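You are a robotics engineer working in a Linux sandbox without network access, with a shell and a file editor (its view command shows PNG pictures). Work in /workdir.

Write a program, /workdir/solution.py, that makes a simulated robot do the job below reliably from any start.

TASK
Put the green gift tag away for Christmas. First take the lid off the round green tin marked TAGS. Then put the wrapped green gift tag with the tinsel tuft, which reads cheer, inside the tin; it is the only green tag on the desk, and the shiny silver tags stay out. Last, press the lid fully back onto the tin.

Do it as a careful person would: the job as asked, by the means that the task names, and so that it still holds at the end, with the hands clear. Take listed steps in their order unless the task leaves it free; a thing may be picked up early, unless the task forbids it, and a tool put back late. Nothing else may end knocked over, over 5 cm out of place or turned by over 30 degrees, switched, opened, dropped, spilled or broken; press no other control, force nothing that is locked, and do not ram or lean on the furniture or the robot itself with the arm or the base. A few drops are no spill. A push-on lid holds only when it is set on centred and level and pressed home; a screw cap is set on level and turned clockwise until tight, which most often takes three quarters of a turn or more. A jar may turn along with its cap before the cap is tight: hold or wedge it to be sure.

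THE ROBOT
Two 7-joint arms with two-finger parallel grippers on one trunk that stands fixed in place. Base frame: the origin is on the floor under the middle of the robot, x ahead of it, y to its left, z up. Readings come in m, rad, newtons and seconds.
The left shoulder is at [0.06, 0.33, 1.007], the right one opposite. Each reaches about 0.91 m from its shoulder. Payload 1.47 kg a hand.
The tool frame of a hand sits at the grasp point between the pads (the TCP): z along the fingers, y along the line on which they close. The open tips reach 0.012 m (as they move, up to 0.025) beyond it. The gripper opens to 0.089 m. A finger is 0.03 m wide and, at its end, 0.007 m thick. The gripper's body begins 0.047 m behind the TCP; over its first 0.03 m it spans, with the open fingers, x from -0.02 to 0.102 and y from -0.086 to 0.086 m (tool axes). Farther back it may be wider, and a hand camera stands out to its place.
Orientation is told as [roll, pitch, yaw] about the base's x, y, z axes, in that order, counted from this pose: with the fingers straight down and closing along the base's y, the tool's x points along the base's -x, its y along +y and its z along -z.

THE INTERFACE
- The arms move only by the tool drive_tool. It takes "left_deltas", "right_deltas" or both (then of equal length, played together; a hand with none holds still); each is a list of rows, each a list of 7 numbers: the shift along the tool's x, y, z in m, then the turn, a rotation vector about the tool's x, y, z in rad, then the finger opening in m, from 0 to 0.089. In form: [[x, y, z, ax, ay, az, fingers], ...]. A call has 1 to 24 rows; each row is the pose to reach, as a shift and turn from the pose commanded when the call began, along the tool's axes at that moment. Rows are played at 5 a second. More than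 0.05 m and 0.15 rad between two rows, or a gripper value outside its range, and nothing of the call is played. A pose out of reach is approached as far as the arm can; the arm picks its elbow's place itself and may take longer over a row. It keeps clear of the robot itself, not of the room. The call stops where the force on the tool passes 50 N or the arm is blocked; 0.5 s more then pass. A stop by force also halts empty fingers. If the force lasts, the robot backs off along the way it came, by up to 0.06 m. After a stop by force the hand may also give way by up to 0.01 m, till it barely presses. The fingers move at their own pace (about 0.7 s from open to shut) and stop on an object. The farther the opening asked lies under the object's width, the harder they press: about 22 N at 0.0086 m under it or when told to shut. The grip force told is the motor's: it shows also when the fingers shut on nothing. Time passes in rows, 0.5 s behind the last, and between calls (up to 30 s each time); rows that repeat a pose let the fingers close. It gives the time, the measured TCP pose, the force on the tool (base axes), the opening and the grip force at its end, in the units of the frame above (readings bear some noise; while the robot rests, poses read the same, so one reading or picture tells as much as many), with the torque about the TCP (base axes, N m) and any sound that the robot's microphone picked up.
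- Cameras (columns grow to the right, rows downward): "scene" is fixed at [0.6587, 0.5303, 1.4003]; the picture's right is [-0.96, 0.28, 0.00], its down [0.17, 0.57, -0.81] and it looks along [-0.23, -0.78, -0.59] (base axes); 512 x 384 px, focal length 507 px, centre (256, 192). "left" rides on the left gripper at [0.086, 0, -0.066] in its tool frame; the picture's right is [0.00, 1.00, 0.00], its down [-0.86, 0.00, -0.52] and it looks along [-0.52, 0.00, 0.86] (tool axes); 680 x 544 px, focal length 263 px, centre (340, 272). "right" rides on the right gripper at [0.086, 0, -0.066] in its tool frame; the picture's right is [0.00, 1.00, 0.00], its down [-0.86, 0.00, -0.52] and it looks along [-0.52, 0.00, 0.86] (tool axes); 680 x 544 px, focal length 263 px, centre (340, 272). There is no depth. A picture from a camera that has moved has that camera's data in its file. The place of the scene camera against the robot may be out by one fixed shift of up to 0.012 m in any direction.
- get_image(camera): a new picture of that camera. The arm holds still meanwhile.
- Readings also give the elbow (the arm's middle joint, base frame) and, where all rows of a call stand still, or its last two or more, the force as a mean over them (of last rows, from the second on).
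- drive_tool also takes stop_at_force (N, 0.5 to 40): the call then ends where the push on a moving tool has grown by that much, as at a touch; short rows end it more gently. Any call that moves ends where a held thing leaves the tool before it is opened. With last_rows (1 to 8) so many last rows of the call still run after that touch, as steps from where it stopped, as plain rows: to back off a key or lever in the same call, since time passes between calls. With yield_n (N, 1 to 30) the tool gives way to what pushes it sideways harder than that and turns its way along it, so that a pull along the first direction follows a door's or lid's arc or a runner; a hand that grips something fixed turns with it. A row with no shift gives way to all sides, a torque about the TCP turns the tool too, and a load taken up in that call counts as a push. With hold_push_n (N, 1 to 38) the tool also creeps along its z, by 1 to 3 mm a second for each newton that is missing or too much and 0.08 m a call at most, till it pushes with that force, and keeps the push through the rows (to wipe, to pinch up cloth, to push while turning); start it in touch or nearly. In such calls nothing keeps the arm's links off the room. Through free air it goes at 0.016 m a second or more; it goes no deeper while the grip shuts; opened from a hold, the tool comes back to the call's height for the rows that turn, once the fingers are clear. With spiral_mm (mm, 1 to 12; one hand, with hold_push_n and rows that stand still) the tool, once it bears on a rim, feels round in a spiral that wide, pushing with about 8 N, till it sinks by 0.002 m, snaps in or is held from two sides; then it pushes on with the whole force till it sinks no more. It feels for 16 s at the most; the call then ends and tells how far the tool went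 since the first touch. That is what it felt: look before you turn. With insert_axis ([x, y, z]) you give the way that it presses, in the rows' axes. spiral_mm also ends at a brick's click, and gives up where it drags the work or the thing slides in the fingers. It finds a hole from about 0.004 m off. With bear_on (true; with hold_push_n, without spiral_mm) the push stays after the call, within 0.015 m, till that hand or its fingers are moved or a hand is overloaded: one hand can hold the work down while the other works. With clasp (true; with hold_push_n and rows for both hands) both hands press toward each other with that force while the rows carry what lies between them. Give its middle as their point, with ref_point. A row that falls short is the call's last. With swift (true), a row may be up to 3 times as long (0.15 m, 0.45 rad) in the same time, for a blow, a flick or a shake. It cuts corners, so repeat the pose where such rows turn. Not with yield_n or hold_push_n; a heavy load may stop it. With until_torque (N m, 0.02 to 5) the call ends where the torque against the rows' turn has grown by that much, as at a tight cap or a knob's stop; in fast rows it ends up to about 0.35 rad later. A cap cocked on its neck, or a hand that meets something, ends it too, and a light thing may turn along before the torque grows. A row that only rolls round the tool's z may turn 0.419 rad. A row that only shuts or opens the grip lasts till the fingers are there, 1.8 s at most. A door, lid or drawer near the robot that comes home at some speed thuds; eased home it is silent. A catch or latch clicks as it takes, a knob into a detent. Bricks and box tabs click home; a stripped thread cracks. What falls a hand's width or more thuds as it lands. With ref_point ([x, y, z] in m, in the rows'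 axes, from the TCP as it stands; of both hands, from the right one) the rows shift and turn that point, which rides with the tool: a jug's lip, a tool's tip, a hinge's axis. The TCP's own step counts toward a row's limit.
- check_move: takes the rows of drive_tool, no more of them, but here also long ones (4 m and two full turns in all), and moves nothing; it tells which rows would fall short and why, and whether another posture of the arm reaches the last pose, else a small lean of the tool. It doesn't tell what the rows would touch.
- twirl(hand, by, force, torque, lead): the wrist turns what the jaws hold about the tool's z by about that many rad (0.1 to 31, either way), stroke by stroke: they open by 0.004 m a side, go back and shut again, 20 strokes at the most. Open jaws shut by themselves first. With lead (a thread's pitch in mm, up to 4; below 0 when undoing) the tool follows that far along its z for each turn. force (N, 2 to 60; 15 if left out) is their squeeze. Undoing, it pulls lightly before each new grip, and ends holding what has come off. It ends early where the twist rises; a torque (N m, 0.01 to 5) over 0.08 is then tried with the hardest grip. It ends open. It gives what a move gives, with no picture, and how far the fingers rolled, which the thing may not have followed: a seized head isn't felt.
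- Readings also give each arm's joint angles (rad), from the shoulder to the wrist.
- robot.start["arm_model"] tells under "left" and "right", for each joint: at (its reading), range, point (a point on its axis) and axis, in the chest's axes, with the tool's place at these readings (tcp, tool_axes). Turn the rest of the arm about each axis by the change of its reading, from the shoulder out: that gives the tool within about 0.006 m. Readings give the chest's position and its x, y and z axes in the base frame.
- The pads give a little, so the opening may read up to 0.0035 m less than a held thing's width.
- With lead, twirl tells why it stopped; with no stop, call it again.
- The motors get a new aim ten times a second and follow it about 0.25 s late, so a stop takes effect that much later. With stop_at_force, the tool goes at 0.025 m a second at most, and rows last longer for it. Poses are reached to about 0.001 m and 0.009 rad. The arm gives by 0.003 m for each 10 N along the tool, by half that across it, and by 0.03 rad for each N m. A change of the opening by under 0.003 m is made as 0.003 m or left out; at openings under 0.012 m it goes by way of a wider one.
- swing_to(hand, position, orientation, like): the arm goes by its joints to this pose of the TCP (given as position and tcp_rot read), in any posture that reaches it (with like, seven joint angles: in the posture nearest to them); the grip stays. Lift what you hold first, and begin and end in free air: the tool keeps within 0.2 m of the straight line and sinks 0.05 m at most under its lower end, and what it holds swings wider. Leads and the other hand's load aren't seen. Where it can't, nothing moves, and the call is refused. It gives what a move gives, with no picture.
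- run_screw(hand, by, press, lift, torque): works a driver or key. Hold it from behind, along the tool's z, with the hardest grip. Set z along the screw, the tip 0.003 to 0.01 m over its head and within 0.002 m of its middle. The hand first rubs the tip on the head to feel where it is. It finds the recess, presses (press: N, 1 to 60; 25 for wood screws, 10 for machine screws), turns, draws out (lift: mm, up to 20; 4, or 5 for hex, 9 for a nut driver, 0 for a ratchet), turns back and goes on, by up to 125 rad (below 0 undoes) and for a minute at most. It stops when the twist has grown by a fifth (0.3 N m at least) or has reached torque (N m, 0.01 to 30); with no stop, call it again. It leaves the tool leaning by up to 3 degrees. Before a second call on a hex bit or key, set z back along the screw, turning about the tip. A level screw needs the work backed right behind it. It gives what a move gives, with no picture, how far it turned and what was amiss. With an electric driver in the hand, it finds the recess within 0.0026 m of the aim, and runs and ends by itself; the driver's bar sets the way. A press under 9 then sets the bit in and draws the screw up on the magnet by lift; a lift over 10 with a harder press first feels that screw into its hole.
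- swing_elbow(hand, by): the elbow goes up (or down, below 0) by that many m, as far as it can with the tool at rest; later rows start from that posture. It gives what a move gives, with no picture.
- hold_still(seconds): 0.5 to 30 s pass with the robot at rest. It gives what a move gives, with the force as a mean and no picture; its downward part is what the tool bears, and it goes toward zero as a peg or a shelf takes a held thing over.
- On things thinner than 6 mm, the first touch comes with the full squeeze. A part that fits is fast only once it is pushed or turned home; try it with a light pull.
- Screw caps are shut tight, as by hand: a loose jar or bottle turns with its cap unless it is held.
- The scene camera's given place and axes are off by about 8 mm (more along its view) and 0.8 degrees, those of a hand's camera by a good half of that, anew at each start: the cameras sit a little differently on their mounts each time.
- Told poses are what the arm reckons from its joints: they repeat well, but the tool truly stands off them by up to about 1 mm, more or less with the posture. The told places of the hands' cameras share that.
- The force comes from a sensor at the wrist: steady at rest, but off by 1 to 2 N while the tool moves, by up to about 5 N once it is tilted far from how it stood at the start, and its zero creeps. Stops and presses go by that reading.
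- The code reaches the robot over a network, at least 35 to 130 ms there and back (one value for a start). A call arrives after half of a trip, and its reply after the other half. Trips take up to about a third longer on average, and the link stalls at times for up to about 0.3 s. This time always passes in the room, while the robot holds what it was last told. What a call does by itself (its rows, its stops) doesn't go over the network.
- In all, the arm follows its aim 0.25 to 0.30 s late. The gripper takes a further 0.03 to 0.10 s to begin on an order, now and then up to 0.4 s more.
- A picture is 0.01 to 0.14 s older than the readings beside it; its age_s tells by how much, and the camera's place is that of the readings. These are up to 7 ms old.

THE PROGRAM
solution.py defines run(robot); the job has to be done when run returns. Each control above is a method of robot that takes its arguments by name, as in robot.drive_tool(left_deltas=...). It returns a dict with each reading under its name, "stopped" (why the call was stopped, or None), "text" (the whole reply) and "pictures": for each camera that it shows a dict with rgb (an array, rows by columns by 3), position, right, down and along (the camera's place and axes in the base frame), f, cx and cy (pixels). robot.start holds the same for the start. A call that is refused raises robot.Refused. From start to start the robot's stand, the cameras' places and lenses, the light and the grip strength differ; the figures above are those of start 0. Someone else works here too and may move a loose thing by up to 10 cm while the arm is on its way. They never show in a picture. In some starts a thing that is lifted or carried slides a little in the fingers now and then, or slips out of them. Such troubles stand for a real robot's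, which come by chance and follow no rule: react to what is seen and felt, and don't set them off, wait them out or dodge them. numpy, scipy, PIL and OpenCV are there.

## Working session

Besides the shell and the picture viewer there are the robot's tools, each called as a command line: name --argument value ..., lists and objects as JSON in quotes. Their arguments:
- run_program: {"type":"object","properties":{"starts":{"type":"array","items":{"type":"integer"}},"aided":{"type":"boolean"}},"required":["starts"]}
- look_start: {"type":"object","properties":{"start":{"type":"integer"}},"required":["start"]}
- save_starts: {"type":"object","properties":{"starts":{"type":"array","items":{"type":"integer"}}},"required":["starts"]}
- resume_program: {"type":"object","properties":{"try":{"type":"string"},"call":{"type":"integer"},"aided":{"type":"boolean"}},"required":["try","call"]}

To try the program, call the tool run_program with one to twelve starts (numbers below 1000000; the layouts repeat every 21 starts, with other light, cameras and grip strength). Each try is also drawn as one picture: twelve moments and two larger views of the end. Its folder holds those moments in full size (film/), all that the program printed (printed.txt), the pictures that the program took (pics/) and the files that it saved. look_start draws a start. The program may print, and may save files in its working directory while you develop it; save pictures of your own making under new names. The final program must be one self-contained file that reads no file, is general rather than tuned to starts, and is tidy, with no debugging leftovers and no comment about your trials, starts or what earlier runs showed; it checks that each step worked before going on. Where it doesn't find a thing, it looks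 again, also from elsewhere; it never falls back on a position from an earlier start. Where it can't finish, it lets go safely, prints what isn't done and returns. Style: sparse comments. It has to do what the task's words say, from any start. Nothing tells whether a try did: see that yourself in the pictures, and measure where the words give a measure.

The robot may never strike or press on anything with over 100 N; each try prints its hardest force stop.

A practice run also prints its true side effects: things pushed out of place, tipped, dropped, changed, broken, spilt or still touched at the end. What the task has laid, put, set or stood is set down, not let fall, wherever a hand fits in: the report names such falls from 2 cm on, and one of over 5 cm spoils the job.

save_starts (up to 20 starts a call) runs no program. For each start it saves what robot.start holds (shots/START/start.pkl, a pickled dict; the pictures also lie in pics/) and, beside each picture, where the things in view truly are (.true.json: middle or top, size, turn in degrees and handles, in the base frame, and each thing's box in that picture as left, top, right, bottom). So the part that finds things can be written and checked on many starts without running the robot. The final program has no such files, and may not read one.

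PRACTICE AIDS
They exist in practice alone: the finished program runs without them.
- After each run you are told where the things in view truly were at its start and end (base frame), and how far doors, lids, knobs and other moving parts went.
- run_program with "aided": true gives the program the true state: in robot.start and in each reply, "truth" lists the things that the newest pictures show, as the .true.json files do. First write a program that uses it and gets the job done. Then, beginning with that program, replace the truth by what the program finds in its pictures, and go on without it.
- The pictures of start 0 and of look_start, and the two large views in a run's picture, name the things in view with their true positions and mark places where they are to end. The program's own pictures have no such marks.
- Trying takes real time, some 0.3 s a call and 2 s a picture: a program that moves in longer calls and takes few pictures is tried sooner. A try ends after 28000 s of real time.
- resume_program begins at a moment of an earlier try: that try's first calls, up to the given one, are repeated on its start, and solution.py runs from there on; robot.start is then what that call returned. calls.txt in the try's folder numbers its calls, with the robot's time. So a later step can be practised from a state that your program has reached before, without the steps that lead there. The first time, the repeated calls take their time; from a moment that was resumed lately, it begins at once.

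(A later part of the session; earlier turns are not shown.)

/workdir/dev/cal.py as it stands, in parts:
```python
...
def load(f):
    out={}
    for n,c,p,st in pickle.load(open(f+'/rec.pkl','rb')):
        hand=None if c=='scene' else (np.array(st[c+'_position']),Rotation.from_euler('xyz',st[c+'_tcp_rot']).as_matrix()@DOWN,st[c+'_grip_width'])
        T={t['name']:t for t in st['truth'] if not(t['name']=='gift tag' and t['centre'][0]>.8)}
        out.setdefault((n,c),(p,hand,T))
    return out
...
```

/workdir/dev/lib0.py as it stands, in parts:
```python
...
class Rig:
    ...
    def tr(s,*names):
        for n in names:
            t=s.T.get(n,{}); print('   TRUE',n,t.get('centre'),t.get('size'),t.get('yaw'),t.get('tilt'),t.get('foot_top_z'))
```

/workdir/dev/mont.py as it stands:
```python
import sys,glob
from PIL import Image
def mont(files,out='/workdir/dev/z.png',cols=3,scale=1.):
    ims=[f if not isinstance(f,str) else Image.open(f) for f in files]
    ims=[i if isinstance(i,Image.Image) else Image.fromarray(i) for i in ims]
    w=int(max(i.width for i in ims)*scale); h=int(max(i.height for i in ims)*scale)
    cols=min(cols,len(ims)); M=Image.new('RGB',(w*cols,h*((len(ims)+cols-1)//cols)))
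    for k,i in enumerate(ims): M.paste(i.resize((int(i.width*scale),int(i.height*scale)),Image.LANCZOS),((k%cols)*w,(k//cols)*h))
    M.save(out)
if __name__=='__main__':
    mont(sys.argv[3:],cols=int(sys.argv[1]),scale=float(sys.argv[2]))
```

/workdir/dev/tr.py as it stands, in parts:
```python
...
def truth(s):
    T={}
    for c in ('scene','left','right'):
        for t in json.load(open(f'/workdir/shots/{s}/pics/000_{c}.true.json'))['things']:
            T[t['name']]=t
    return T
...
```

View /workdir/dev/z.png

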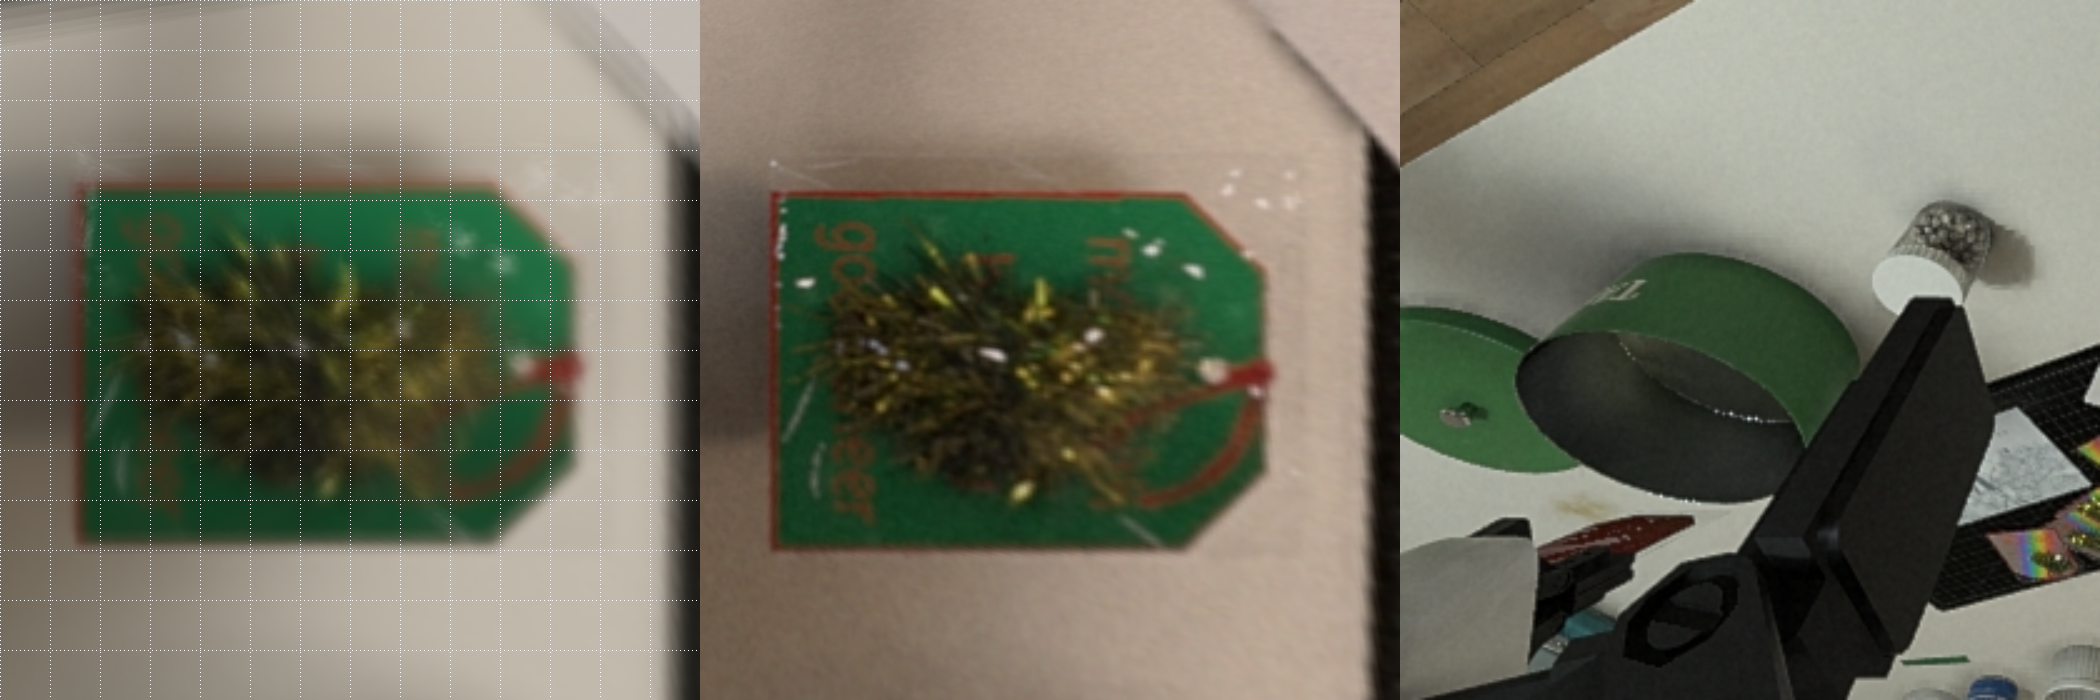

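```bash
cd /workdir
cat > dev/p1_vision.py <<'E'
"""Put the green gift tag into the TAGS tin and press the lid back on.

The right hand does the work. It lifts the lid by its knob and takes the tag by
its faces, at a corner that overhangs. Things are found by fitting their known
outlines to the pictures.
"""
from itertools import combinations
from typing import NamedTuple

import cv2
import numpy as np
from numpy.linalg import norm
from scipy.optimize import least_squares
from scipy.spatial.transform import Rotation
from scipy.stats import siegelslopes

X, Y, Z = np.eye(3)
FINGERS_DOWN = np.diag([-1.0, 1.0, -1.0])
FACE_DOWN = np.diag([1.0, -1.0, -1.0])
SHOULDER = np.array([0.06, -0.33, 1.007])
ELBOW_UP = [0.8, 0.4, -0.55, 1.5, 0.25, 1.25, -1.4]
WIDE = 0.089
TIP = 0.0245  # reach of nearly shut fingertips beyond the TCP

# Sizes in m. The tin's origin is the middle of its rim, the lid's that of its shoulder.
TIN_RADIUS, TIN_HEIGHT, TIN_DEPTH = 0.0963, 0.085, 0.081
LID_RADIUS, LID_SKIRT, LID_CROWN = 0.0982, 0.016, 0.003
LID_HOME = 0.002  # the shoulder of a shut lid over the rim
KNOB_WIDTH = 0.021
JAR_RADIUS, JAR_HEIGHT = 0.03, 0.07
CARD = np.array([[-0.05, -0.036, 0], [0.034, -0.036, 0], [0.05, -0.02, 0],
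                 [0.05, 0.02, 0], [0.034, 0.036, 0], [-0.05, 0.036, 0]])
CARD_FACE = CARD - 0.0012 * np.sign(CARD)  # the green inside the red border
WRAPPER = np.array([[-0.05, -0.037, 0], [0.059, -0.037, 0], [0.059, 0.045, 0], [-0.05, 0.045, 0]])
TUFT_MIDDLE, TUFT_RADII = np.array([-0.005, 0.0, 0.0]), np.array([0.034, 0.022])
CELL = 0.003  # pitch of the top-down maps


# Geometry

class Pose(NamedTuple):
    at: np.ndarray
    axes: np.ndarray = np.eye(3)

    def outer(self, points):
        return np.asarray(points) @ self.axes.T + self.at

    def inner(self, points):
        return (points - self.at) @ self.axes

    def shifted(self, by):
        return Pose(self.at + by, self.axes)

    @property
    def lean(self):
        """Rotation vector from lying level, either way up, to this pose."""
        up = self.axes[:, 2] * np.sign(self.axes[2, 2])
        return unit(np.cross(Z, up)) * np.arccos(min(up[2], 1.0))


def unit(vector):
    return vector / np.maximum(norm(vector, axis=-1, keepdims=True), 1e-12)


def spin(vector):
    return Rotation.from_rotvec(vector).as_matrix()


def turn_between(first, second):
    return Rotation.from_matrix(first.T @ second).as_rotvec()


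def apart(first, second):
    return norm((first - second)[..., :2], axis=-1)


def ring(radius, z=0.0):
    angles = np.linspace(0, 2 * np.pi, 120, endpoint=False)
    return np.c_[radius * np.cos(angles), radius * np.sin(angles), np.full(len(angles), z)]


def aim(heading, dip):
    """Tool axes, from degrees, for fingers that point so and close in an upright plane."""
    along = np.array([np.cos(np.radians(dip)), 0, -np.sin(np.radians(dip))])
    return spin(np.radians(heading) * Z) @ np.c_[Y, np.cross(along, Y), along]


def grid(middle, z, half):
    steps = np.arange(-half, half, CELL)
    x, y = np.meshgrid(middle[0] + steps, middle[1] + steps)
    return np.dstack([x, y, np.full_like(x, z)])


TIN_RIM = ring(TIN_RADIUS)
LID_SHAPE = np.vstack([ring(LID_RADIUS), ring(LID_RADIUS, -LID_SKIRT)])


# Vision

class View:
    """A picture with its camera's place and masks of the colours that matter."""

    def __init__(self, picture, hand=None, opening=WIDE, mount=None):
        self.told = Pose(np.array(picture["position"]),
                         np.c_[picture["right"], picture["down"], picture["along"]])
        self.focal, self.centre = picture["f"], np.array([picture["cx"], picture["cy"]])
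        self.hand, self.opening = hand, opening
        self.remount(np.zeros(6) if mount is None else mount)

        rgb = cv2.GaussianBlur(np.asarray(picture["rgb"], np.float32), (0, 0), 0.8)
        pale = rgb.min(axis=2)
        rgb *= 0.75 / np.median(rgb[pale >= np.percentile(pale, 75)], axis=0)
        self.lab = cv2.cvtColor(rgb.clip(0, 1), cv2.COLOR_RGB2Lab)
        red, green, blue = rgb.transpose(2, 0, 1)
        self.green = green > 1.15 * np.maximum(red, blue) + 0.015
        self.red = red > 1.9 * np.maximum(green, blue) + 0.03
        self.metal = (green < 0.5) & (green < 1.3 * np.maximum(red, blue))
        self.bare = (green > 0.3) & (np.ptp(rgb, axis=2) < 0.2 * green)
        self.clear = self.past_hand()

    def remount(self, mount):
        self.camera = Pose(self.told.outer(mount[:3]), self.told.axes @ spin(mount[3:]))

    def project(self, points):
        seen = self.camera.inner(points)
        return self.centre + self.focal * seen[..., :2] / np.maximum(seen[..., 2:], 0.005)

    def ray(self, pixel):
        return unit(self.camera.axes @ np.r_[(pixel - self.centre) / self.focal, 1])

    def past_hand(self):
        """1 where the camera's own hand doesn't hide the room."""
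        clear = np.ones(self.green.shape, np.float32)
        if self.hand is None:
            return clear
        pad = self.opening / 2 - 0.002
        tip = np.interp(self.opening, [0.04, 0.06, WIDE], [0.027, 0.024, 0.015])
        parts = [(0.018, [(pad, tip), (pad + 0.013, tip), (pad + 0.02, tip - 0.05),
                          (pad, tip - 0.05)]),
                 (0.018, [(pad, tip - 0.04), (pad + 0.022, tip - 0.035), (pad + 0.046, tip - 0.06),
                          (0.06, -0.09), (0.008, -0.08)]),
                 (0.04, [(0, -0.075), (0.055, -0.075), (0.055, -0.11), (0, -0.11)])]
        for half, profile in parts:
            for side in (-1, 1):
                corners = [(x, side * y, z) for x in (-half, half) for y, z in profile]
                pixels = self.project(self.hand.outer(corners)).astype(np.int32)
                cv2.fillConvexPoly(clear, cv2.convexHull(pixels), 0)
        return clear

    @staticmethod
    def sample(image, pixels):
        return cv2.remap(image.astype(np.float32, copy=False), pixels.astype(np.float32), None,
                         cv2.INTER_LINEAR)

    def votes(self, mask, points):
        """For rows of points: 1 in the mask, -1 outside it, 0 where they aren't seen."""
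        return self.sample(np.where(mask, self.clear, -self.clear), self.project(points))

    def snap(self, pixels, normals, reach, contrast):
        """The strongest edge along each normal, and whether there is one."""
        steps = np.arange(-reach - 1, reach + 1.01, 0.25)
        lines = pixels[:, None] + steps[:, None] * normals[:, None]
        profiles = self.sample(self.lab, lines)
        score = contrast(profiles[:, 8:] - profiles[:, :-8])
        best = score.argmax(axis=1)
        found = (score.max(axis=1) > 2.5) & (best > 0) & (best < score.shape[1] - 1)
        found &= self.sample(self.clear, lines).min(axis=1) > 0.99
        return pixels + steps[4 + best, None] * normals, found


def lighter(change):
    return change[..., 0]


def less_green(change):
    return change[..., 1] + 0.3 * abs(change[..., 0])


def less_red(change):
    return -change[..., 1] + 0.3 * abs(change[..., 0])


def different(change):
    return norm(change, axis=-1)


def find_mount(view):
    """How the hand camera truly sits, from the edges of the open fingers; None if unsure."""
    edges = [((0.0156, 0.008, 0.0105), (0.0156, 0.008, 0.0025), 6),
             ((0.0156, 0.003, 0.0125), (0.0156, 0.006, 0.0125), 4),
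             ((-0.011, -0.0006, 0.0108), (0.011, -0.0006, 0.0108), 10),
             ((-0.0134, -0.0006, -0.019), (-0.0134, -0.0006, 0.007), 14)]
    points, normals = [], []
    for side in (-1, 1):
        for first, last, count in edges:
            line = (np.linspace(first, last, count) + Y * view.opening / 2) * [1, side, 1]
            points.append(view.hand.outer(line))
            ends = view.project(points[-1][[0, -1]])
            across, down = side * unit(ends[1] - ends[0])
            normals += [(down, -across)] * count
    points, normals = np.vstack(points), np.array(normals)

    steps = np.linspace(-0.0154, 0.0154, 23)
    shifts = np.stack(np.meshgrid(steps, steps, steps), axis=-1).reshape(-1, 3)
    pixels = view.project(points - (shifts @ view.told.axes.T)[:, None])
    light = view.lab[..., 0].clip(15, 40)
    score = view.sample(light, pixels + 3 * normals) - view.sample(light, pixels - 3 * normals)
    mount = np.r_[shifts[score.mean(axis=1).argmax()], 0, 0, 0]

    def misses(mount):
        view.remount(mount)
        return ((view.project(points) - targets) * normals).sum(axis=1)[found]

    for reach in (4, 2):
        view.remount(mount)
        targets, found = view.snap(view.project(points), normals, reach, lighter)
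        mount = least_squares(lambda m: np.r_[misses(m), m[:3] / 0.1, m[3:] / 0.015], mount,
                              loss="soft_l1", f_scale=0.5, x_scale=0.001).x
    if (abs(misses(mount)) < 0.8).sum() >= 0.85 * len(points):
        return mount
    view.remount(np.zeros(6))
    return None


def search(view, mask, shape, heights, turns=(np.eye(3),), band=3, within=None, count=3):
    """The level poses, best first, at which the mask ends along the shape's outline."""
    size = int(norm(shape, axis=1).max() / CELL) + band + 2
    brush = cv2.getStructuringElement(cv2.MORPH_ELLIPSE, (2 * band + 1, 2 * band + 1))
    kernels = []
    for axes in turns:
        body = np.zeros((2 * size + 1, 2 * size + 1), np.float32)
        corners = np.rint((shape @ axes.T)[:, :2] / CELL + size).astype(np.int32)
        cv2.fillConvexPoly(body, cv2.convexHull(corners), 1)
        inside, outside = body - cv2.erode(body, brush), cv2.dilate(body, brush) - body
        kernels.append((inside / inside.sum() - outside / outside.sum()) / 2)
    middle, half = within or (view.camera.at, 0.36)
    hits = []
    for z in heights:
        cells = grid(middle, z, half)
        votes = view.votes(mask, cells)
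        for axes, kernel in zip(turns, kernels):
            score = cv2.filter2D(votes, -1, kernel, borderType=cv2.BORDER_CONSTANT)
            _, best, _, (column, row) = cv2.minMaxLoc(score)
            if best > 0.25:
                hits.append((best, Pose(cells[row, column], axes)))
    return [pose for _, pose in sorted(hits, key=lambda hit: -hit[0])[:count]]


def outline(view, shape, pose, count=90):
    """Points of the shape spread along its silhouette, and their outward normals."""
    pixels = view.project(pose.outer(shape))
    loop = cv2.convexHull(pixels.astype(np.float32), returnPoints=False).ravel()
    loop = np.r_[loop, loop[0]]
    sides = np.diff(pixels[loop], axis=0)
    run = np.r_[0, np.cumsum(norm(sides, axis=1))]
    marks = (np.arange(count) + 0.5) * run[-1] / count
    points = np.array([np.interp(marks, run, values) for values in shape[loop].T]).T
    along = unit(sides[np.searchsorted(run, marks) - 1])
    return points, np.c_[along[:, 1], -along[:, 0]]


def fit(views, shape, pose, contrast, level, reaches=(12, 6, 3, 2)):
    """Draw the shape onto the edges. Gives the share of its outline that fits, and its pose."""
    def moved(step):
        return Pose(pose.at + step[:3], spin(step[3:]) @ pose.axes)

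    def misses(trial):
        return np.concatenate([((view.project(trial.outer(points)) - targets) * normals).sum(axis=1)
                               for view, points, targets, normals in matches])

    def costs(step):
        trial = moved(step)
        return np.r_[misses(trial), trial.lean * (1000 if level else 0), 5 * step[:3], step[3:]]

    for reach in reaches:
        matches = []
        for view in views:
            points, normals = outline(view, shape, pose)
            targets, found = view.snap(view.project(pose.outer(points)), normals, reach, contrast)
            matches.append((view, points[found], targets[found], normals[found]))
        pose = moved(least_squares(costs, np.zeros(6), loss="cauchy", f_scale=reach / 4,
                                   x_scale=[0.005] * 3 + [0.05] * 3, max_nfev=15).x)
    return (abs(misses(pose)) < 1.2).sum() / (len(points) * len(views)), pose


def share(view, mask, points):
    """The share of the points in sight that lie in the mask."""
    votes = view.votes(mask, points[None])
    return (votes > 0).sum() / max((votes != 0).sum(), 1)


def best_of(fits, least):
    quality, pose = max(fits, key=lambda one: one[0], default=(0, None))
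    return pose if quality >= least else None


def fit_any_lean(view, shape, guess, contrast):
    """A level fit, unless a leaning one is clearly better."""
    level = fit([view], shape, guess, contrast, level=True)
    if level[0] > 0.85:
        return level
    leaning = fit([view], shape, guess, contrast, level=False, reaches=(20, 12, 6, 3, 2))
    return leaning if leaning[0] > level[0] + 0.1 else level


def spot_tin(views):
    """The rough middle of the tin, where the rays to a green patch of its size meet."""
    sightings = []
    for view in views:
        count, _, stats, middles = cv2.connectedComponentsWithStats(view.green.astype(np.uint8))
        if count > 1:
            patch = 1 + stats[1:, cv2.CC_STAT_AREA].argmax()
            ray = view.ray(middles[patch])
            slant = ray @ view.camera.axes[:, 2]
            width = np.sqrt(4 / np.pi * stats[patch, cv2.CC_STAT_AREA] * slant ** 3) / view.focal
            sightings.append((view.camera.at, ray, width))
    places = []
    for (eye, ray, width), (other_eye, other_ray, other_width) in combinations(sightings, 2):
        far, other_far = np.linalg.lstsq(np.c_[ray, -other_ray], other_eye - eye, rcond=None)[0]
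        first, second = eye + far * ray, other_eye + other_far * other_ray
        sizes = far * width, other_far * other_width
        if norm(first - second) < 0.05 and min(sizes) > 0.12 and max(sizes) < 0.28:
            places.append((min(sizes), (first + second) / 2))
    return best_of(places, 0)


def find_tin(view, desk):
    """The rim of the open tin."""
    fits = [fit([view], TIN_RIM, guess, different, level=True)
            for guess in search(view, view.metal, TIN_RIM, [desk + TIN_HEIGHT])]
    return best_of([(quality, pose) for quality, pose in fits
                    if abs(pose.at[2] - desk - TIN_HEIGHT) < 0.006
                    and share(view, view.metal, pose.outer(0.92 * TIN_RIM)) > 0.7], 0.5)


def find_lid(view, heights):
    fits = [fit_any_lean(view, LID_SHAPE, guess, less_green)
            for guess in search(view, view.green, LID_SHAPE, heights, band=4)]
    return best_of([(quality, pose) for quality, pose in fits
                    if share(view, view.green, pose.outer(ring(0.075))) > 0.55], 0.45)


def find_held_lid(view):
    """The lid as it hangs by its knob."""
    knob = view.hand.outer(0.015 * Z)
    fits = []
    for lean in (0 * X, 0.2 * X, -0.2 * X, 0.2 * Y, -0.2 * Y):
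        axes = spin(lean) @ view.hand.axes @ FINGERS_DOWN
        guess = Pose(knob - 0.014 * axes[:, 2], axes)
        quality, pose = fit([view], LID_SHAPE, guess, less_green, False, (30, 16, 8, 3, 2))
        if norm(pose.at - guess.at) < 0.025:
            fits.append((quality, pose))
            if quality > 0.7:
                break
    return best_of(fits, 0.4)


def find_tag(view, desk, flipped=False):
    """The card by its green face with the tuft on it or, if flipped, by its red back."""
    mask, shape, contrast, side = ((view.red, CARD, less_red, FACE_DOWN) if flipped else
                                   (view.green, CARD_FACE, less_green, np.eye(3)))
    turns = [spin(angle * Z) @ side for angle in np.radians(np.arange(0, 360, 12))]
    heights = desk + np.array([0.003, JAR_HEIGHT / 2, JAR_HEIGHT])
    fits = []
    for guess in search(view, mask, shape, heights, turns, count=2):
        for half_turn in (0, np.pi):
            start = Pose(guess.at, spin(half_turn * Z) @ guess.axes)
            quality, pose = fit_any_lean(view, shape, start, contrast)
            plain = share(view, mask, pose.outer(ring(0.01) + TUFT_MIDDLE)) > 0.6
            if (plain == flipped and share(view, mask, pose.outer(0.85 * shape)) >= 0.5
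                    and -0.015 < pose.at[2] - desk < 0.12):
                fits.append((quality, pose))
    return best_of(fits, 0.5)


def bare_desk(views, cells):
    """Which of the cells some view shows as empty desk top."""
    bare = np.any([view.votes(view.bare, cells) > 0.5 for view in views], axis=0)
    return cv2.medianBlur(bare.astype(np.uint8), 5)
E
cat > dev/vt.py <<'E'
import sys; sys.path.insert(0,'/workdir/dev')
from cal import load
from p1_vision import *
import glob,time,tr
np.set_printoptions(precision=1,suppress=True,linewidth=220)
E={}
def add(k,f,e):
    if e is None: print('MISS',k,f)
    else: E.setdefault(k,[]).append(e)
def err(p,c): return None if p is None else np.r_[(p.at-c)*1000,np.degrees(norm(p.lean))]
for s in range(40):
    d=tr.start(s); vs=[View(p,None if c=='scene' else Pose(np.array(d[c+'_position']),FINGERS_DOWN)) for c,p in d['pictures'].items()]
    p=spot_tin(vs); add('spot',s,None if p is None else (p-tr.truth(s)['tag tin']['centre'])*1000)
t0=time.time()
for f in sorted(glob.glob('/workdir/runs/00[789]_*')):
    D=load(f)
    def V(k,m):
        p,h,T=D[k,'right']; return View(p,Pose(h[0],h[1]),h[2],m),T
    v,T=V('over lid',None); m=find_mount(v)
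    if m is None: print('no mount',f); continue
    lidc=lambda T:np.array(T['lid']['centre'])-.001*Z
    for k in('over lid','over lid2','end'):
        if (k,'right') in D: v,T=V(k,m); add(k,f,err(find_lid(v,.775+np.arange(0,.1,.018)),lidc(T)))
    for k in('lift','over tin2'):
        if (k,'right') in D:
            v,T=V(k,m); e=err(find_held_lid(v),lidc(T))
            if e is not None: e[3]-=T['lid']['tilt']
            add(k,f,e)
    for k in('tin','check','over tin'):
        if (k,'right') in D: v,T=V(k,m); add('tin '+k,f,err(find_tin(v,.759),np.r_[T['tag tin']['centre'][:2],.844]))
    for k in('over tag','check'):
        if (k,'right') in D:
            v,T=V(k,m); p=find_tag(v,.759); t=T['gift tag']
            add('tag '+k,f,None if p is None else np.r_[(p.outer(WRAPPER.mean(0))-t['centre']+.004*Z)*1000,np.degrees(norm(p.lean)),np.degrees(np.arctan2(p.axes[1,0],p.axes[0,0]))-t['yaw']-90])
    v,T=V('over lid',m)
    if find_tin(v,.759) is not None: print('false tin',f)
    v,T=V('tin',m)
    if find_tag(v,.759) is not None or find_tag(v,.759,True) is not None: print('false tag',f)
for k,e in E.items(): e=np.array(e); print(k,len(e),'mean',e.mean(0),'sd',e.std(0),'max',abs(e).max(0))
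print(time.time()-t0)
E
python3 dev/vt.py
```

```text
no mount /workdir/runs/007_start0
no mount /workdir/runs/007_start1
no mount /workdir/runs/007_start3
no mount /workdir/runs/007_start4
no mount /workdir/runs/007_start5
no mount /workdir/runs/007_start6
no mount /workdir/runs/008_start10
no mount /workdir/runs/008_start11
no mount /workdir/runs/008_start12
no mount /workdir/runs/008_start13
no mount /workdir/runs/008_start14
no mount /workdir/runs/008_start15
no mount /workdir/runs/008_start16
no mount /workdir/runs/008_start17
no mount /workdir/runs/008_start18
no mount /workdir/runs/008_start7
no mount /workdir/runs/008_start8
no mount /workdir/runs/008_start9
no mount /workdir/runs/009_start19
no mount /workdir/runs/009_start20
no mount /workdir/runs/009_start21
no mount /workdir/runs/009_start22
no mount /workdir/runs/009_start23
no mount /workdir/runs/009_start24
no mount /workdir/runs/009_start25
no mount /workdir/runs/009_start26
no mount /workdir/runs/009_start27
no mount /workdir/runs/009_start28
no mount /workdir/runs/009_start29
no mount /workdir/runs/009_start30
spot 40 mean [-0.4 -5.7  2.2] sd [8.5 8.3 9.1] max [26.6 26.7 27.7]
4.770078182220459
```

```bash
cd /workdir && ls dev runs && cat dev/p1_vision.py
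```

```text
dev:
cal.pkl
cal.py
cal2.py
e1.py
e2.py
e3.py
e4.py
e5.py
kin.py
lib0.py
m_left0.png
m_left1.png
m_right0.png
m_right1.png
m_scene0.png
m_scene1.png
mont.py
p1_vision.py
short.py
slides.py
t.py
tr.py
v0.py
vt.py
z.png

runs:
003_start0
004_start2
005_start2
006_start2
007_start0
007_start1
007_start3
007_start4
007_start5
007_start6
008_start10
008_start11
008_start12
008_start13
008_start14
008_start15
008_start16
008_start17
008_start18
008_start7
008_start8
008_start9
009_start19
009_start20
009_start21
009_start22
009_start23
009_start24
009_start25
009_start26
009_start27
009_start28
009_start29
009_start30
"""Put the green gift tag into the TAGS tin and press the lid back on.

The right hand does the work. It lifts the lid by its knob and takes the tag by
its faces, at a corner that overhangs. Things are found by fitting their known
outlines to the pictures.
"""
from itertools import combinations
from typing import NamedTuple

import cv2
import numpy as np
from numpy.linalg import norm
from scipy.optimize import least_squares
from scipy.spatial.transform import Rotation
from scipy.stats import siegelslopes

X, Y, Z = np.eye(3)
FINGERS_DOWN = np.diag([-1.0, 1.0, -1.0])
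FACE_DOWN = np.diag([1.0, -1.0, -1.0])
SHOULDER = np.array([0.06, -0.33, 1.007])
ELBOW_UP = [0.8, 0.4, -0.55, 1.5, 0.25, 1.25, -1.4]
WIDE = 0.089
TIP = 0.0245  # reach of nearly shut fingertips beyond the TCP

# Sizes in m. The tin's origin is the middle of its rim, the lid's that of its shoulder.
TIN_RADIUS, TIN_HEIGHT, TIN_DEPTH = 0.0963, 0.085, 0.081
LID_RADIUS, LID_SKIRT, LID_CROWN = 0.0982, 0.016, 0.003
LID_HOME = 0.002  # the shoulder of a shut lid over the rim
KNOB_WIDTH = 0.021
JAR_RADIUS, JAR_HEIGHT = 0.03, 0.07
CARD = np.array([[-0.05, -0.036, 0], [0.034, -0.036, 0], [0.05, -0.02, 0],
                 [0.05, 0.02, 0], [0.034, 0.036, 0], [-0.05, 0.036, 0]])
CARD_FACE = CARD - 0.0012 * np.sign(CARD)  # the green inside the red border
WRAPPER = np.array([[-0.05, -0.037, 0], [0.059, -0.037, 0], [0.059, 0.045, 0], [-0.05, 0.045, 0]])
TUFT_MIDDLE, TUFT_RADII = np.array([-0.005, 0.0, 0.0]), np.array([0.034, 0.022])
CELL = 0.003  # pitch of the top-down maps


# Geometry

class Pose(NamedTuple):
    at: np.ndarray
    axes: np.ndarray = np.eye(3)

    def outer(self, points):
        return np.asarray(points) @ self.axes.T + self.at

    def inner(self, points):
        return (points - self.at) @ self.axes

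    def shifted(self, by):
        return Pose(self.at + by, self.axes)

    @property
    def lean(self):
        """Rotation vector from lying level, either way up, to this pose."""
        up = self.axes[:, 2] * np.sign(self.axes[2, 2])
        return unit(np.cross(Z, up)) * np.arccos(min(up[2], 1.0))


def unit(vector):
    return vector / np.maximum(norm(vector, axis=-1, keepdims=True), 1e-12)


def spin(vector):
    return Rotation.from_rotvec(vector).as_matrix()


def turn_between(first, second):
    return Rotation.from_matrix(first.T @ second).as_rotvec()


def apart(first, second):
    return norm((first - second)[..., :2], axis=-1)


def ring(radius, z=0.0):
    angles = np.linspace(0, 2 * np.pi, 120, endpoint=False)
    return np.c_[radius * np.cos(angles), radius * np.sin(angles), np.full(len(angles), z)]


def aim(heading, dip):
    """Tool axes, from degrees, for fingers that point so and close in an upright plane."""
    along = np.array([np.cos(np.radians(dip)), 0, -np.sin(np.radians(dip))])
    return spin(np.radians(heading) * Z) @ np.c_[Y, np.cross(along, Y), along]


def grid(middle, z, half):
    steps = np.arange(-half, half, CELL)
    x, y = np.meshgrid(middle[0] + steps, middle[1] + steps)
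    return np.dstack([x, y, np.full_like(x, z)])


TIN_RIM = ring(TIN_RADIUS)
LID_SHAPE = np.vstack([ring(LID_RADIUS), ring(LID_RADIUS, -LID_SKIRT)])


# Vision

class View:
    """A picture with its camera's place and masks of the colours that matter."""

    def __init__(self, picture, hand=None, opening=WIDE, mount=None):
        self.told = Pose(np.array(picture["position"]),
                         np.c_[picture["right"], picture["down"], picture["along"]])
        self.focal, self.centre = picture["f"], np.array([picture["cx"], picture["cy"]])
        self.hand, self.opening = hand, opening
        self.remount(np.zeros(6) if mount is None else mount)

        rgb = cv2.GaussianBlur(np.asarray(picture["rgb"], np.float32), (0, 0), 0.8)
        pale = rgb.min(axis=2)
        rgb *= 0.75 / np.median(rgb[pale >= np.percentile(pale, 75)], axis=0)
        self.lab = cv2.cvtColor(rgb.clip(0, 1), cv2.COLOR_RGB2Lab)
        red, green, blue = rgb.transpose(2, 0, 1)
        self.green = green > 1.15 * np.maximum(red, blue) + 0.015
        self.red = red > 1.9 * np.maximum(green, blue) + 0.03
        self.metal = (green < 0.5) & (green < 1.3 * np.maximum(red, blue))
        self.bare = (green > 0.3) & (np.ptp(rgb, axis=2) < 0.2 * green)
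        self.clear = self.past_hand()

    def remount(self, mount):
        self.camera = Pose(self.told.outer(mount[:3]), self.told.axes @ spin(mount[3:]))

    def project(self, points):
        seen = self.camera.inner(points)
        return self.centre + self.focal * seen[..., :2] / np.maximum(seen[..., 2:], 0.005)

    def ray(self, pixel):
        return unit(self.camera.axes @ np.r_[(pixel - self.centre) / self.focal, 1])

    def past_hand(self):
        """1 where the camera's own hand doesn't hide the room."""
        clear = np.ones(self.green.shape, np.float32)
        if self.hand is None:
            return clear
        pad = self.opening / 2 - 0.002
        tip = np.interp(self.opening, [0.04, 0.06, WIDE], [0.027, 0.024, 0.015])
        parts = [(0.018, [(pad, tip), (pad + 0.013, tip), (pad + 0.02, tip - 0.05),
                          (pad, tip - 0.05)]),
                 (0.018, [(pad, tip - 0.04), (pad + 0.022, tip - 0.035), (pad + 0.046, tip - 0.06),
                          (0.06, -0.09), (0.008, -0.08)]),
                 (0.04, [(0, -0.075), (0.055, -0.075), (0.055, -0.11), (0, -0.11)])]
        for half, profile in parts:
            for side in (-1, 1):
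                corners = [(x, side * y, z) for x in (-half, half) for y, z in profile]
                pixels = self.project(self.hand.outer(corners)).astype(np.int32)
                cv2.fillConvexPoly(clear, cv2.convexHull(pixels), 0)
        return clear

    @staticmethod
    def sample(image, pixels):
        return cv2.remap(image.astype(np.float32, copy=False), pixels.astype(np.float32), None,
                         cv2.INTER_LINEAR)

    def votes(self, mask, points):
        """For rows of points: 1 in the mask, -1 outside it, 0 where they aren't seen."""
        return self.sample(np.where(mask, self.clear, -self.clear), self.project(points))

    def snap(self, pixels, normals, reach, contrast):
        """The strongest edge along each normal, and whether there is one."""
        steps = np.arange(-reach - 1, reach + 1.01, 0.25)
        lines = pixels[:, None] + steps[:, None] * normals[:, None]
        profiles = self.sample(self.lab, lines)
        score = contrast(profiles[:, 8:] - profiles[:, :-8])
        best = score.argmax(axis=1)
        found = (score.max(axis=1) > 2.5) & (best > 0) & (best < score.shape[1] - 1)
        found &= self.sample(self.clear, lines).min(axis=1) > 0.99
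        return pixels + steps[4 + best, None] * normals, found


def lighter(change):
    return change[..., 0]


def less_green(change):
    return change[..., 1] + 0.3 * abs(change[..., 0])


def less_red(change):
    return -change[..., 1] + 0.3 * abs(change[..., 0])


def different(change):
    return norm(change, axis=-1)


def find_mount(view):
    """How the hand camera truly sits, from the edges of the open fingers; None if unsure."""
    edges = [((0.0156, 0.008, 0.0105), (0.0156, 0.008, 0.0025), 6),
             ((0.0156, 0.003, 0.0125), (0.0156, 0.006, 0.0125), 4),
             ((-0.011, -0.0006, 0.0108), (0.011, -0.0006, 0.0108), 10),
             ((-0.0134, -0.0006, -0.019), (-0.0134, -0.0006, 0.007), 14)]
    points, normals = [], []
    for side in (-1, 1):
        for first, last, count in edges:
            line = (np.linspace(first, last, count) + Y * view.opening / 2) * [1, side, 1]
            points.append(view.hand.outer(line))
            ends = view.project(points[-1][[0, -1]])
            across, down = side * unit(ends[1] - ends[0])
            normals += [(down, -across)] * count
    points, normals = np.vstack(points), np.array(normals)

    steps = np.linspace(-0.0154, 0.0154, 23)
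    shifts = np.stack(np.meshgrid(steps, steps, steps), axis=-1).reshape(-1, 3)
    pixels = view.project(points - (shifts @ view.told.axes.T)[:, None])
    light = view.lab[..., 0].clip(15, 40)
    score = view.sample(light, pixels + 3 * normals) - view.sample(light, pixels - 3 * normals)
    mount = np.r_[shifts[score.mean(axis=1).argmax()], 0, 0, 0]

    def misses(mount):
        view.remount(mount)
        return ((view.project(points) - targets) * normals).sum(axis=1)[found]

    for reach in (4, 2):
        view.remount(mount)
        targets, found = view.snap(view.project(points), normals, reach, lighter)
        mount = least_squares(lambda m: np.r_[misses(m), m[:3] / 0.1, m[3:] / 0.015], mount,
                              loss="soft_l1", f_scale=0.5, x_scale=0.001).x
    if (abs(misses(mount)) < 0.8).sum() >= 0.85 * len(points):
        return mount
    view.remount(np.zeros(6))
    return None


def search(view, mask, shape, heights, turns=(np.eye(3),), band=3, within=None, count=3):
    """The level poses, best first, at which the mask ends along the shape's outline."""
    size = int(norm(shape, axis=1).max() / CELL) + band + 2
    brush = cv2.getStructuringElement(cv2.MORPH_ELLIPSE, (2 * band + 1, 2 * band + 1))
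    kernels = []
    for axes in turns:
        body = np.zeros((2 * size + 1, 2 * size + 1), np.float32)
        corners = np.rint((shape @ axes.T)[:, :2] / CELL + size).astype(np.int32)
        cv2.fillConvexPoly(body, cv2.convexHull(corners), 1)
        inside, outside = body - cv2.erode(body, brush), cv2.dilate(body, brush) - body
        kernels.append((inside / inside.sum() - outside / outside.sum()) / 2)
    middle, half = within or (view.camera.at, 0.36)
    hits = []
    for z in heights:
        cells = grid(middle, z, half)
        votes = view.votes(mask, cells)
        for axes, kernel in zip(turns, kernels):
            score = cv2.filter2D(votes, -1, kernel, borderType=cv2.BORDER_CONSTANT)
            _, best, _, (column, row) = cv2.minMaxLoc(score)
            if best > 0.25:
                hits.append((best, Pose(cells[row, column], axes)))
    return [pose for _, pose in sorted(hits, key=lambda hit: -hit[0])[:count]]


def outline(view, shape, pose, count=90):
    """Points of the shape spread along its silhouette, and their outward normals."""
    pixels = view.project(pose.outer(shape))
    loop = cv2.convexHull(pixels.astype(np.float32), returnPoints=False).ravel()
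    loop = np.r_[loop, loop[0]]
    sides = np.diff(pixels[loop], axis=0)
    run = np.r_[0, np.cumsum(norm(sides, axis=1))]
    marks = (np.arange(count) + 0.5) * run[-1] / count
    points = np.array([np.interp(marks, run, values) for values in shape[loop].T]).T
    along = unit(sides[np.searchsorted(run, marks) - 1])
    return points, np.c_[along[:, 1], -along[:, 0]]


def fit(views, shape, pose, contrast, level, reaches=(12, 6, 3, 2)):
    """Draw the shape onto the edges. Gives the share of its outline that fits, and its pose."""
    def moved(step):
        return Pose(pose.at + step[:3], spin(step[3:]) @ pose.axes)

    def misses(trial):
        return np.concatenate([((view.project(trial.outer(points)) - targets) * normals).sum(axis=1)
                               for view, points, targets, normals in matches])

    def costs(step):
        trial = moved(step)
        return np.r_[misses(trial), trial.lean * (1000 if level else 0), 5 * step[:3], step[3:]]

    for reach in reaches:
        matches = []
        for view in views:
            points, normals = outline(view, shape, pose)
            targets, found = view.snap(view.project(pose.outer(points)), normals, reach, contrast)
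            matches.append((view, points[found], targets[found], normals[found]))
        pose = moved(least_squares(costs, np.zeros(6), loss="cauchy", f_scale=reach / 4,
                                   x_scale=[0.005] * 3 + [0.05] * 3, max_nfev=15).x)
    return (abs(misses(pose)) < 1.2).sum() / (len(points) * len(views)), pose


def share(view, mask, points):
    """The share of the points in sight that lie in the mask."""
    votes = view.votes(mask, points[None])
    return (votes > 0).sum() / max((votes != 0).sum(), 1)


def best_of(fits, least):
    quality, pose = max(fits, key=lambda one: one[0], default=(0, None))
    return pose if quality >= least else None


def fit_any_lean(view, shape, guess, contrast):
    """A level fit, unless a leaning one is clearly better."""
    level = fit([view], shape, guess, contrast, level=True)
    if level[0] > 0.85:
        return level
    leaning = fit([view], shape, guess, contrast, level=False, reaches=(20, 12, 6, 3, 2))
    return leaning if leaning[0] > level[0] + 0.1 else level


def spot_tin(views):
    """The rough middle of the tin, where the rays to a green patch of its size meet."""
    sightings = []
    for view in views:
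        count, _, stats, middles = cv2.connectedComponentsWithStats(view.green.astype(np.uint8))
        if count > 1:
            patch = 1 + stats[1:, cv2.CC_STAT_AREA].argmax()
            ray = view.ray(middles[patch])
            slant = ray @ view.camera.axes[:, 2]
            width = np.sqrt(4 / np.pi * stats[patch, cv2.CC_STAT_AREA] * slant ** 3) / view.focal
            sightings.append((view.camera.at, ray, width))
    places = []
    for (eye, ray, width), (other_eye, other_ray, other_width) in combinations(sightings, 2):
        far, other_far = np.linalg.lstsq(np.c_[ray, -other_ray], other_eye - eye, rcond=None)[0]
        first, second = eye + far * ray, other_eye + other_far * other_ray
        sizes = far * width, other_far * other_width
        if norm(first - second) < 0.05 and min(sizes) > 0.12 and max(sizes) < 0.28:
            places.append((min(sizes), (first + second) / 2))
    return best_of(places, 0)


def find_tin(view, desk):
    """The rim of the open tin."""
    fits = [fit([view], TIN_RIM, guess, different, level=True)
            for guess in search(view, view.metal, TIN_RIM, [desk + TIN_HEIGHT])]
    return best_of([(quality, pose) for quality, pose in fits
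                    if abs(pose.at[2] - desk - TIN_HEIGHT) < 0.006
                    and share(view, view.metal, pose.outer(0.92 * TIN_RIM)) > 0.7], 0.5)


def find_lid(view, heights):
    fits = [fit_any_lean(view, LID_SHAPE, guess, less_green)
            for guess in search(view, view.green, LID_SHAPE, heights, band=4)]
    return best_of([(quality, pose) for quality, pose in fits
                    if share(view, view.green, pose.outer(ring(0.075))) > 0.55], 0.45)


def find_held_lid(view):
    """The lid as it hangs by its knob."""
    knob = view.hand.outer(0.015 * Z)
    fits = []
    for lean in (0 * X, 0.2 * X, -0.2 * X, 0.2 * Y, -0.2 * Y):
        axes = spin(lean) @ view.hand.axes @ FINGERS_DOWN
        guess = Pose(knob - 0.014 * axes[:, 2], axes)
        quality, pose = fit([view], LID_SHAPE, guess, less_green, False, (30, 16, 8, 3, 2))
        if norm(pose.at - guess.at) < 0.025:
            fits.append((quality, pose))
            if quality > 0.7:
                break
    return best_of(fits, 0.4)


def find_tag(view, desk, flipped=False):
    """The card by its green face with the tuft on it or, if flipped, by its red back."""
    mask, shape, contrast, side = ((view.red, CARD, less_red, FACE_DOWN) if flipped else
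                                   (view.green, CARD_FACE, less_green, np.eye(3)))
    turns = [spin(angle * Z) @ side for angle in np.radians(np.arange(0, 360, 12))]
    heights = desk + np.array([0.003, JAR_HEIGHT / 2, JAR_HEIGHT])
    fits = []
    for guess in search(view, mask, shape, heights, turns, count=2):
        for half_turn in (0, np.pi):
            start = Pose(guess.at, spin(half_turn * Z) @ guess.axes)
            quality, pose = fit_any_lean(view, shape, start, contrast)
            plain = share(view, mask, pose.outer(ring(0.01) + TUFT_MIDDLE)) > 0.6
            if (plain == flipped and share(view, mask, pose.outer(0.85 * shape)) >= 0.5
                    and -0.015 < pose.at[2] - desk < 0.12):
                fits.append((quality, pose))
    return best_of(fits, 0.5)


def bare_desk(views, cells):
    """Which of the cells some view shows as empty desk top."""
    bare = np.any([view.votes(view.bare, cells) > 0.5 for view in views], axis=0)
    return cv2.medianBlur(bare.astype(np.uint8), 5)
```

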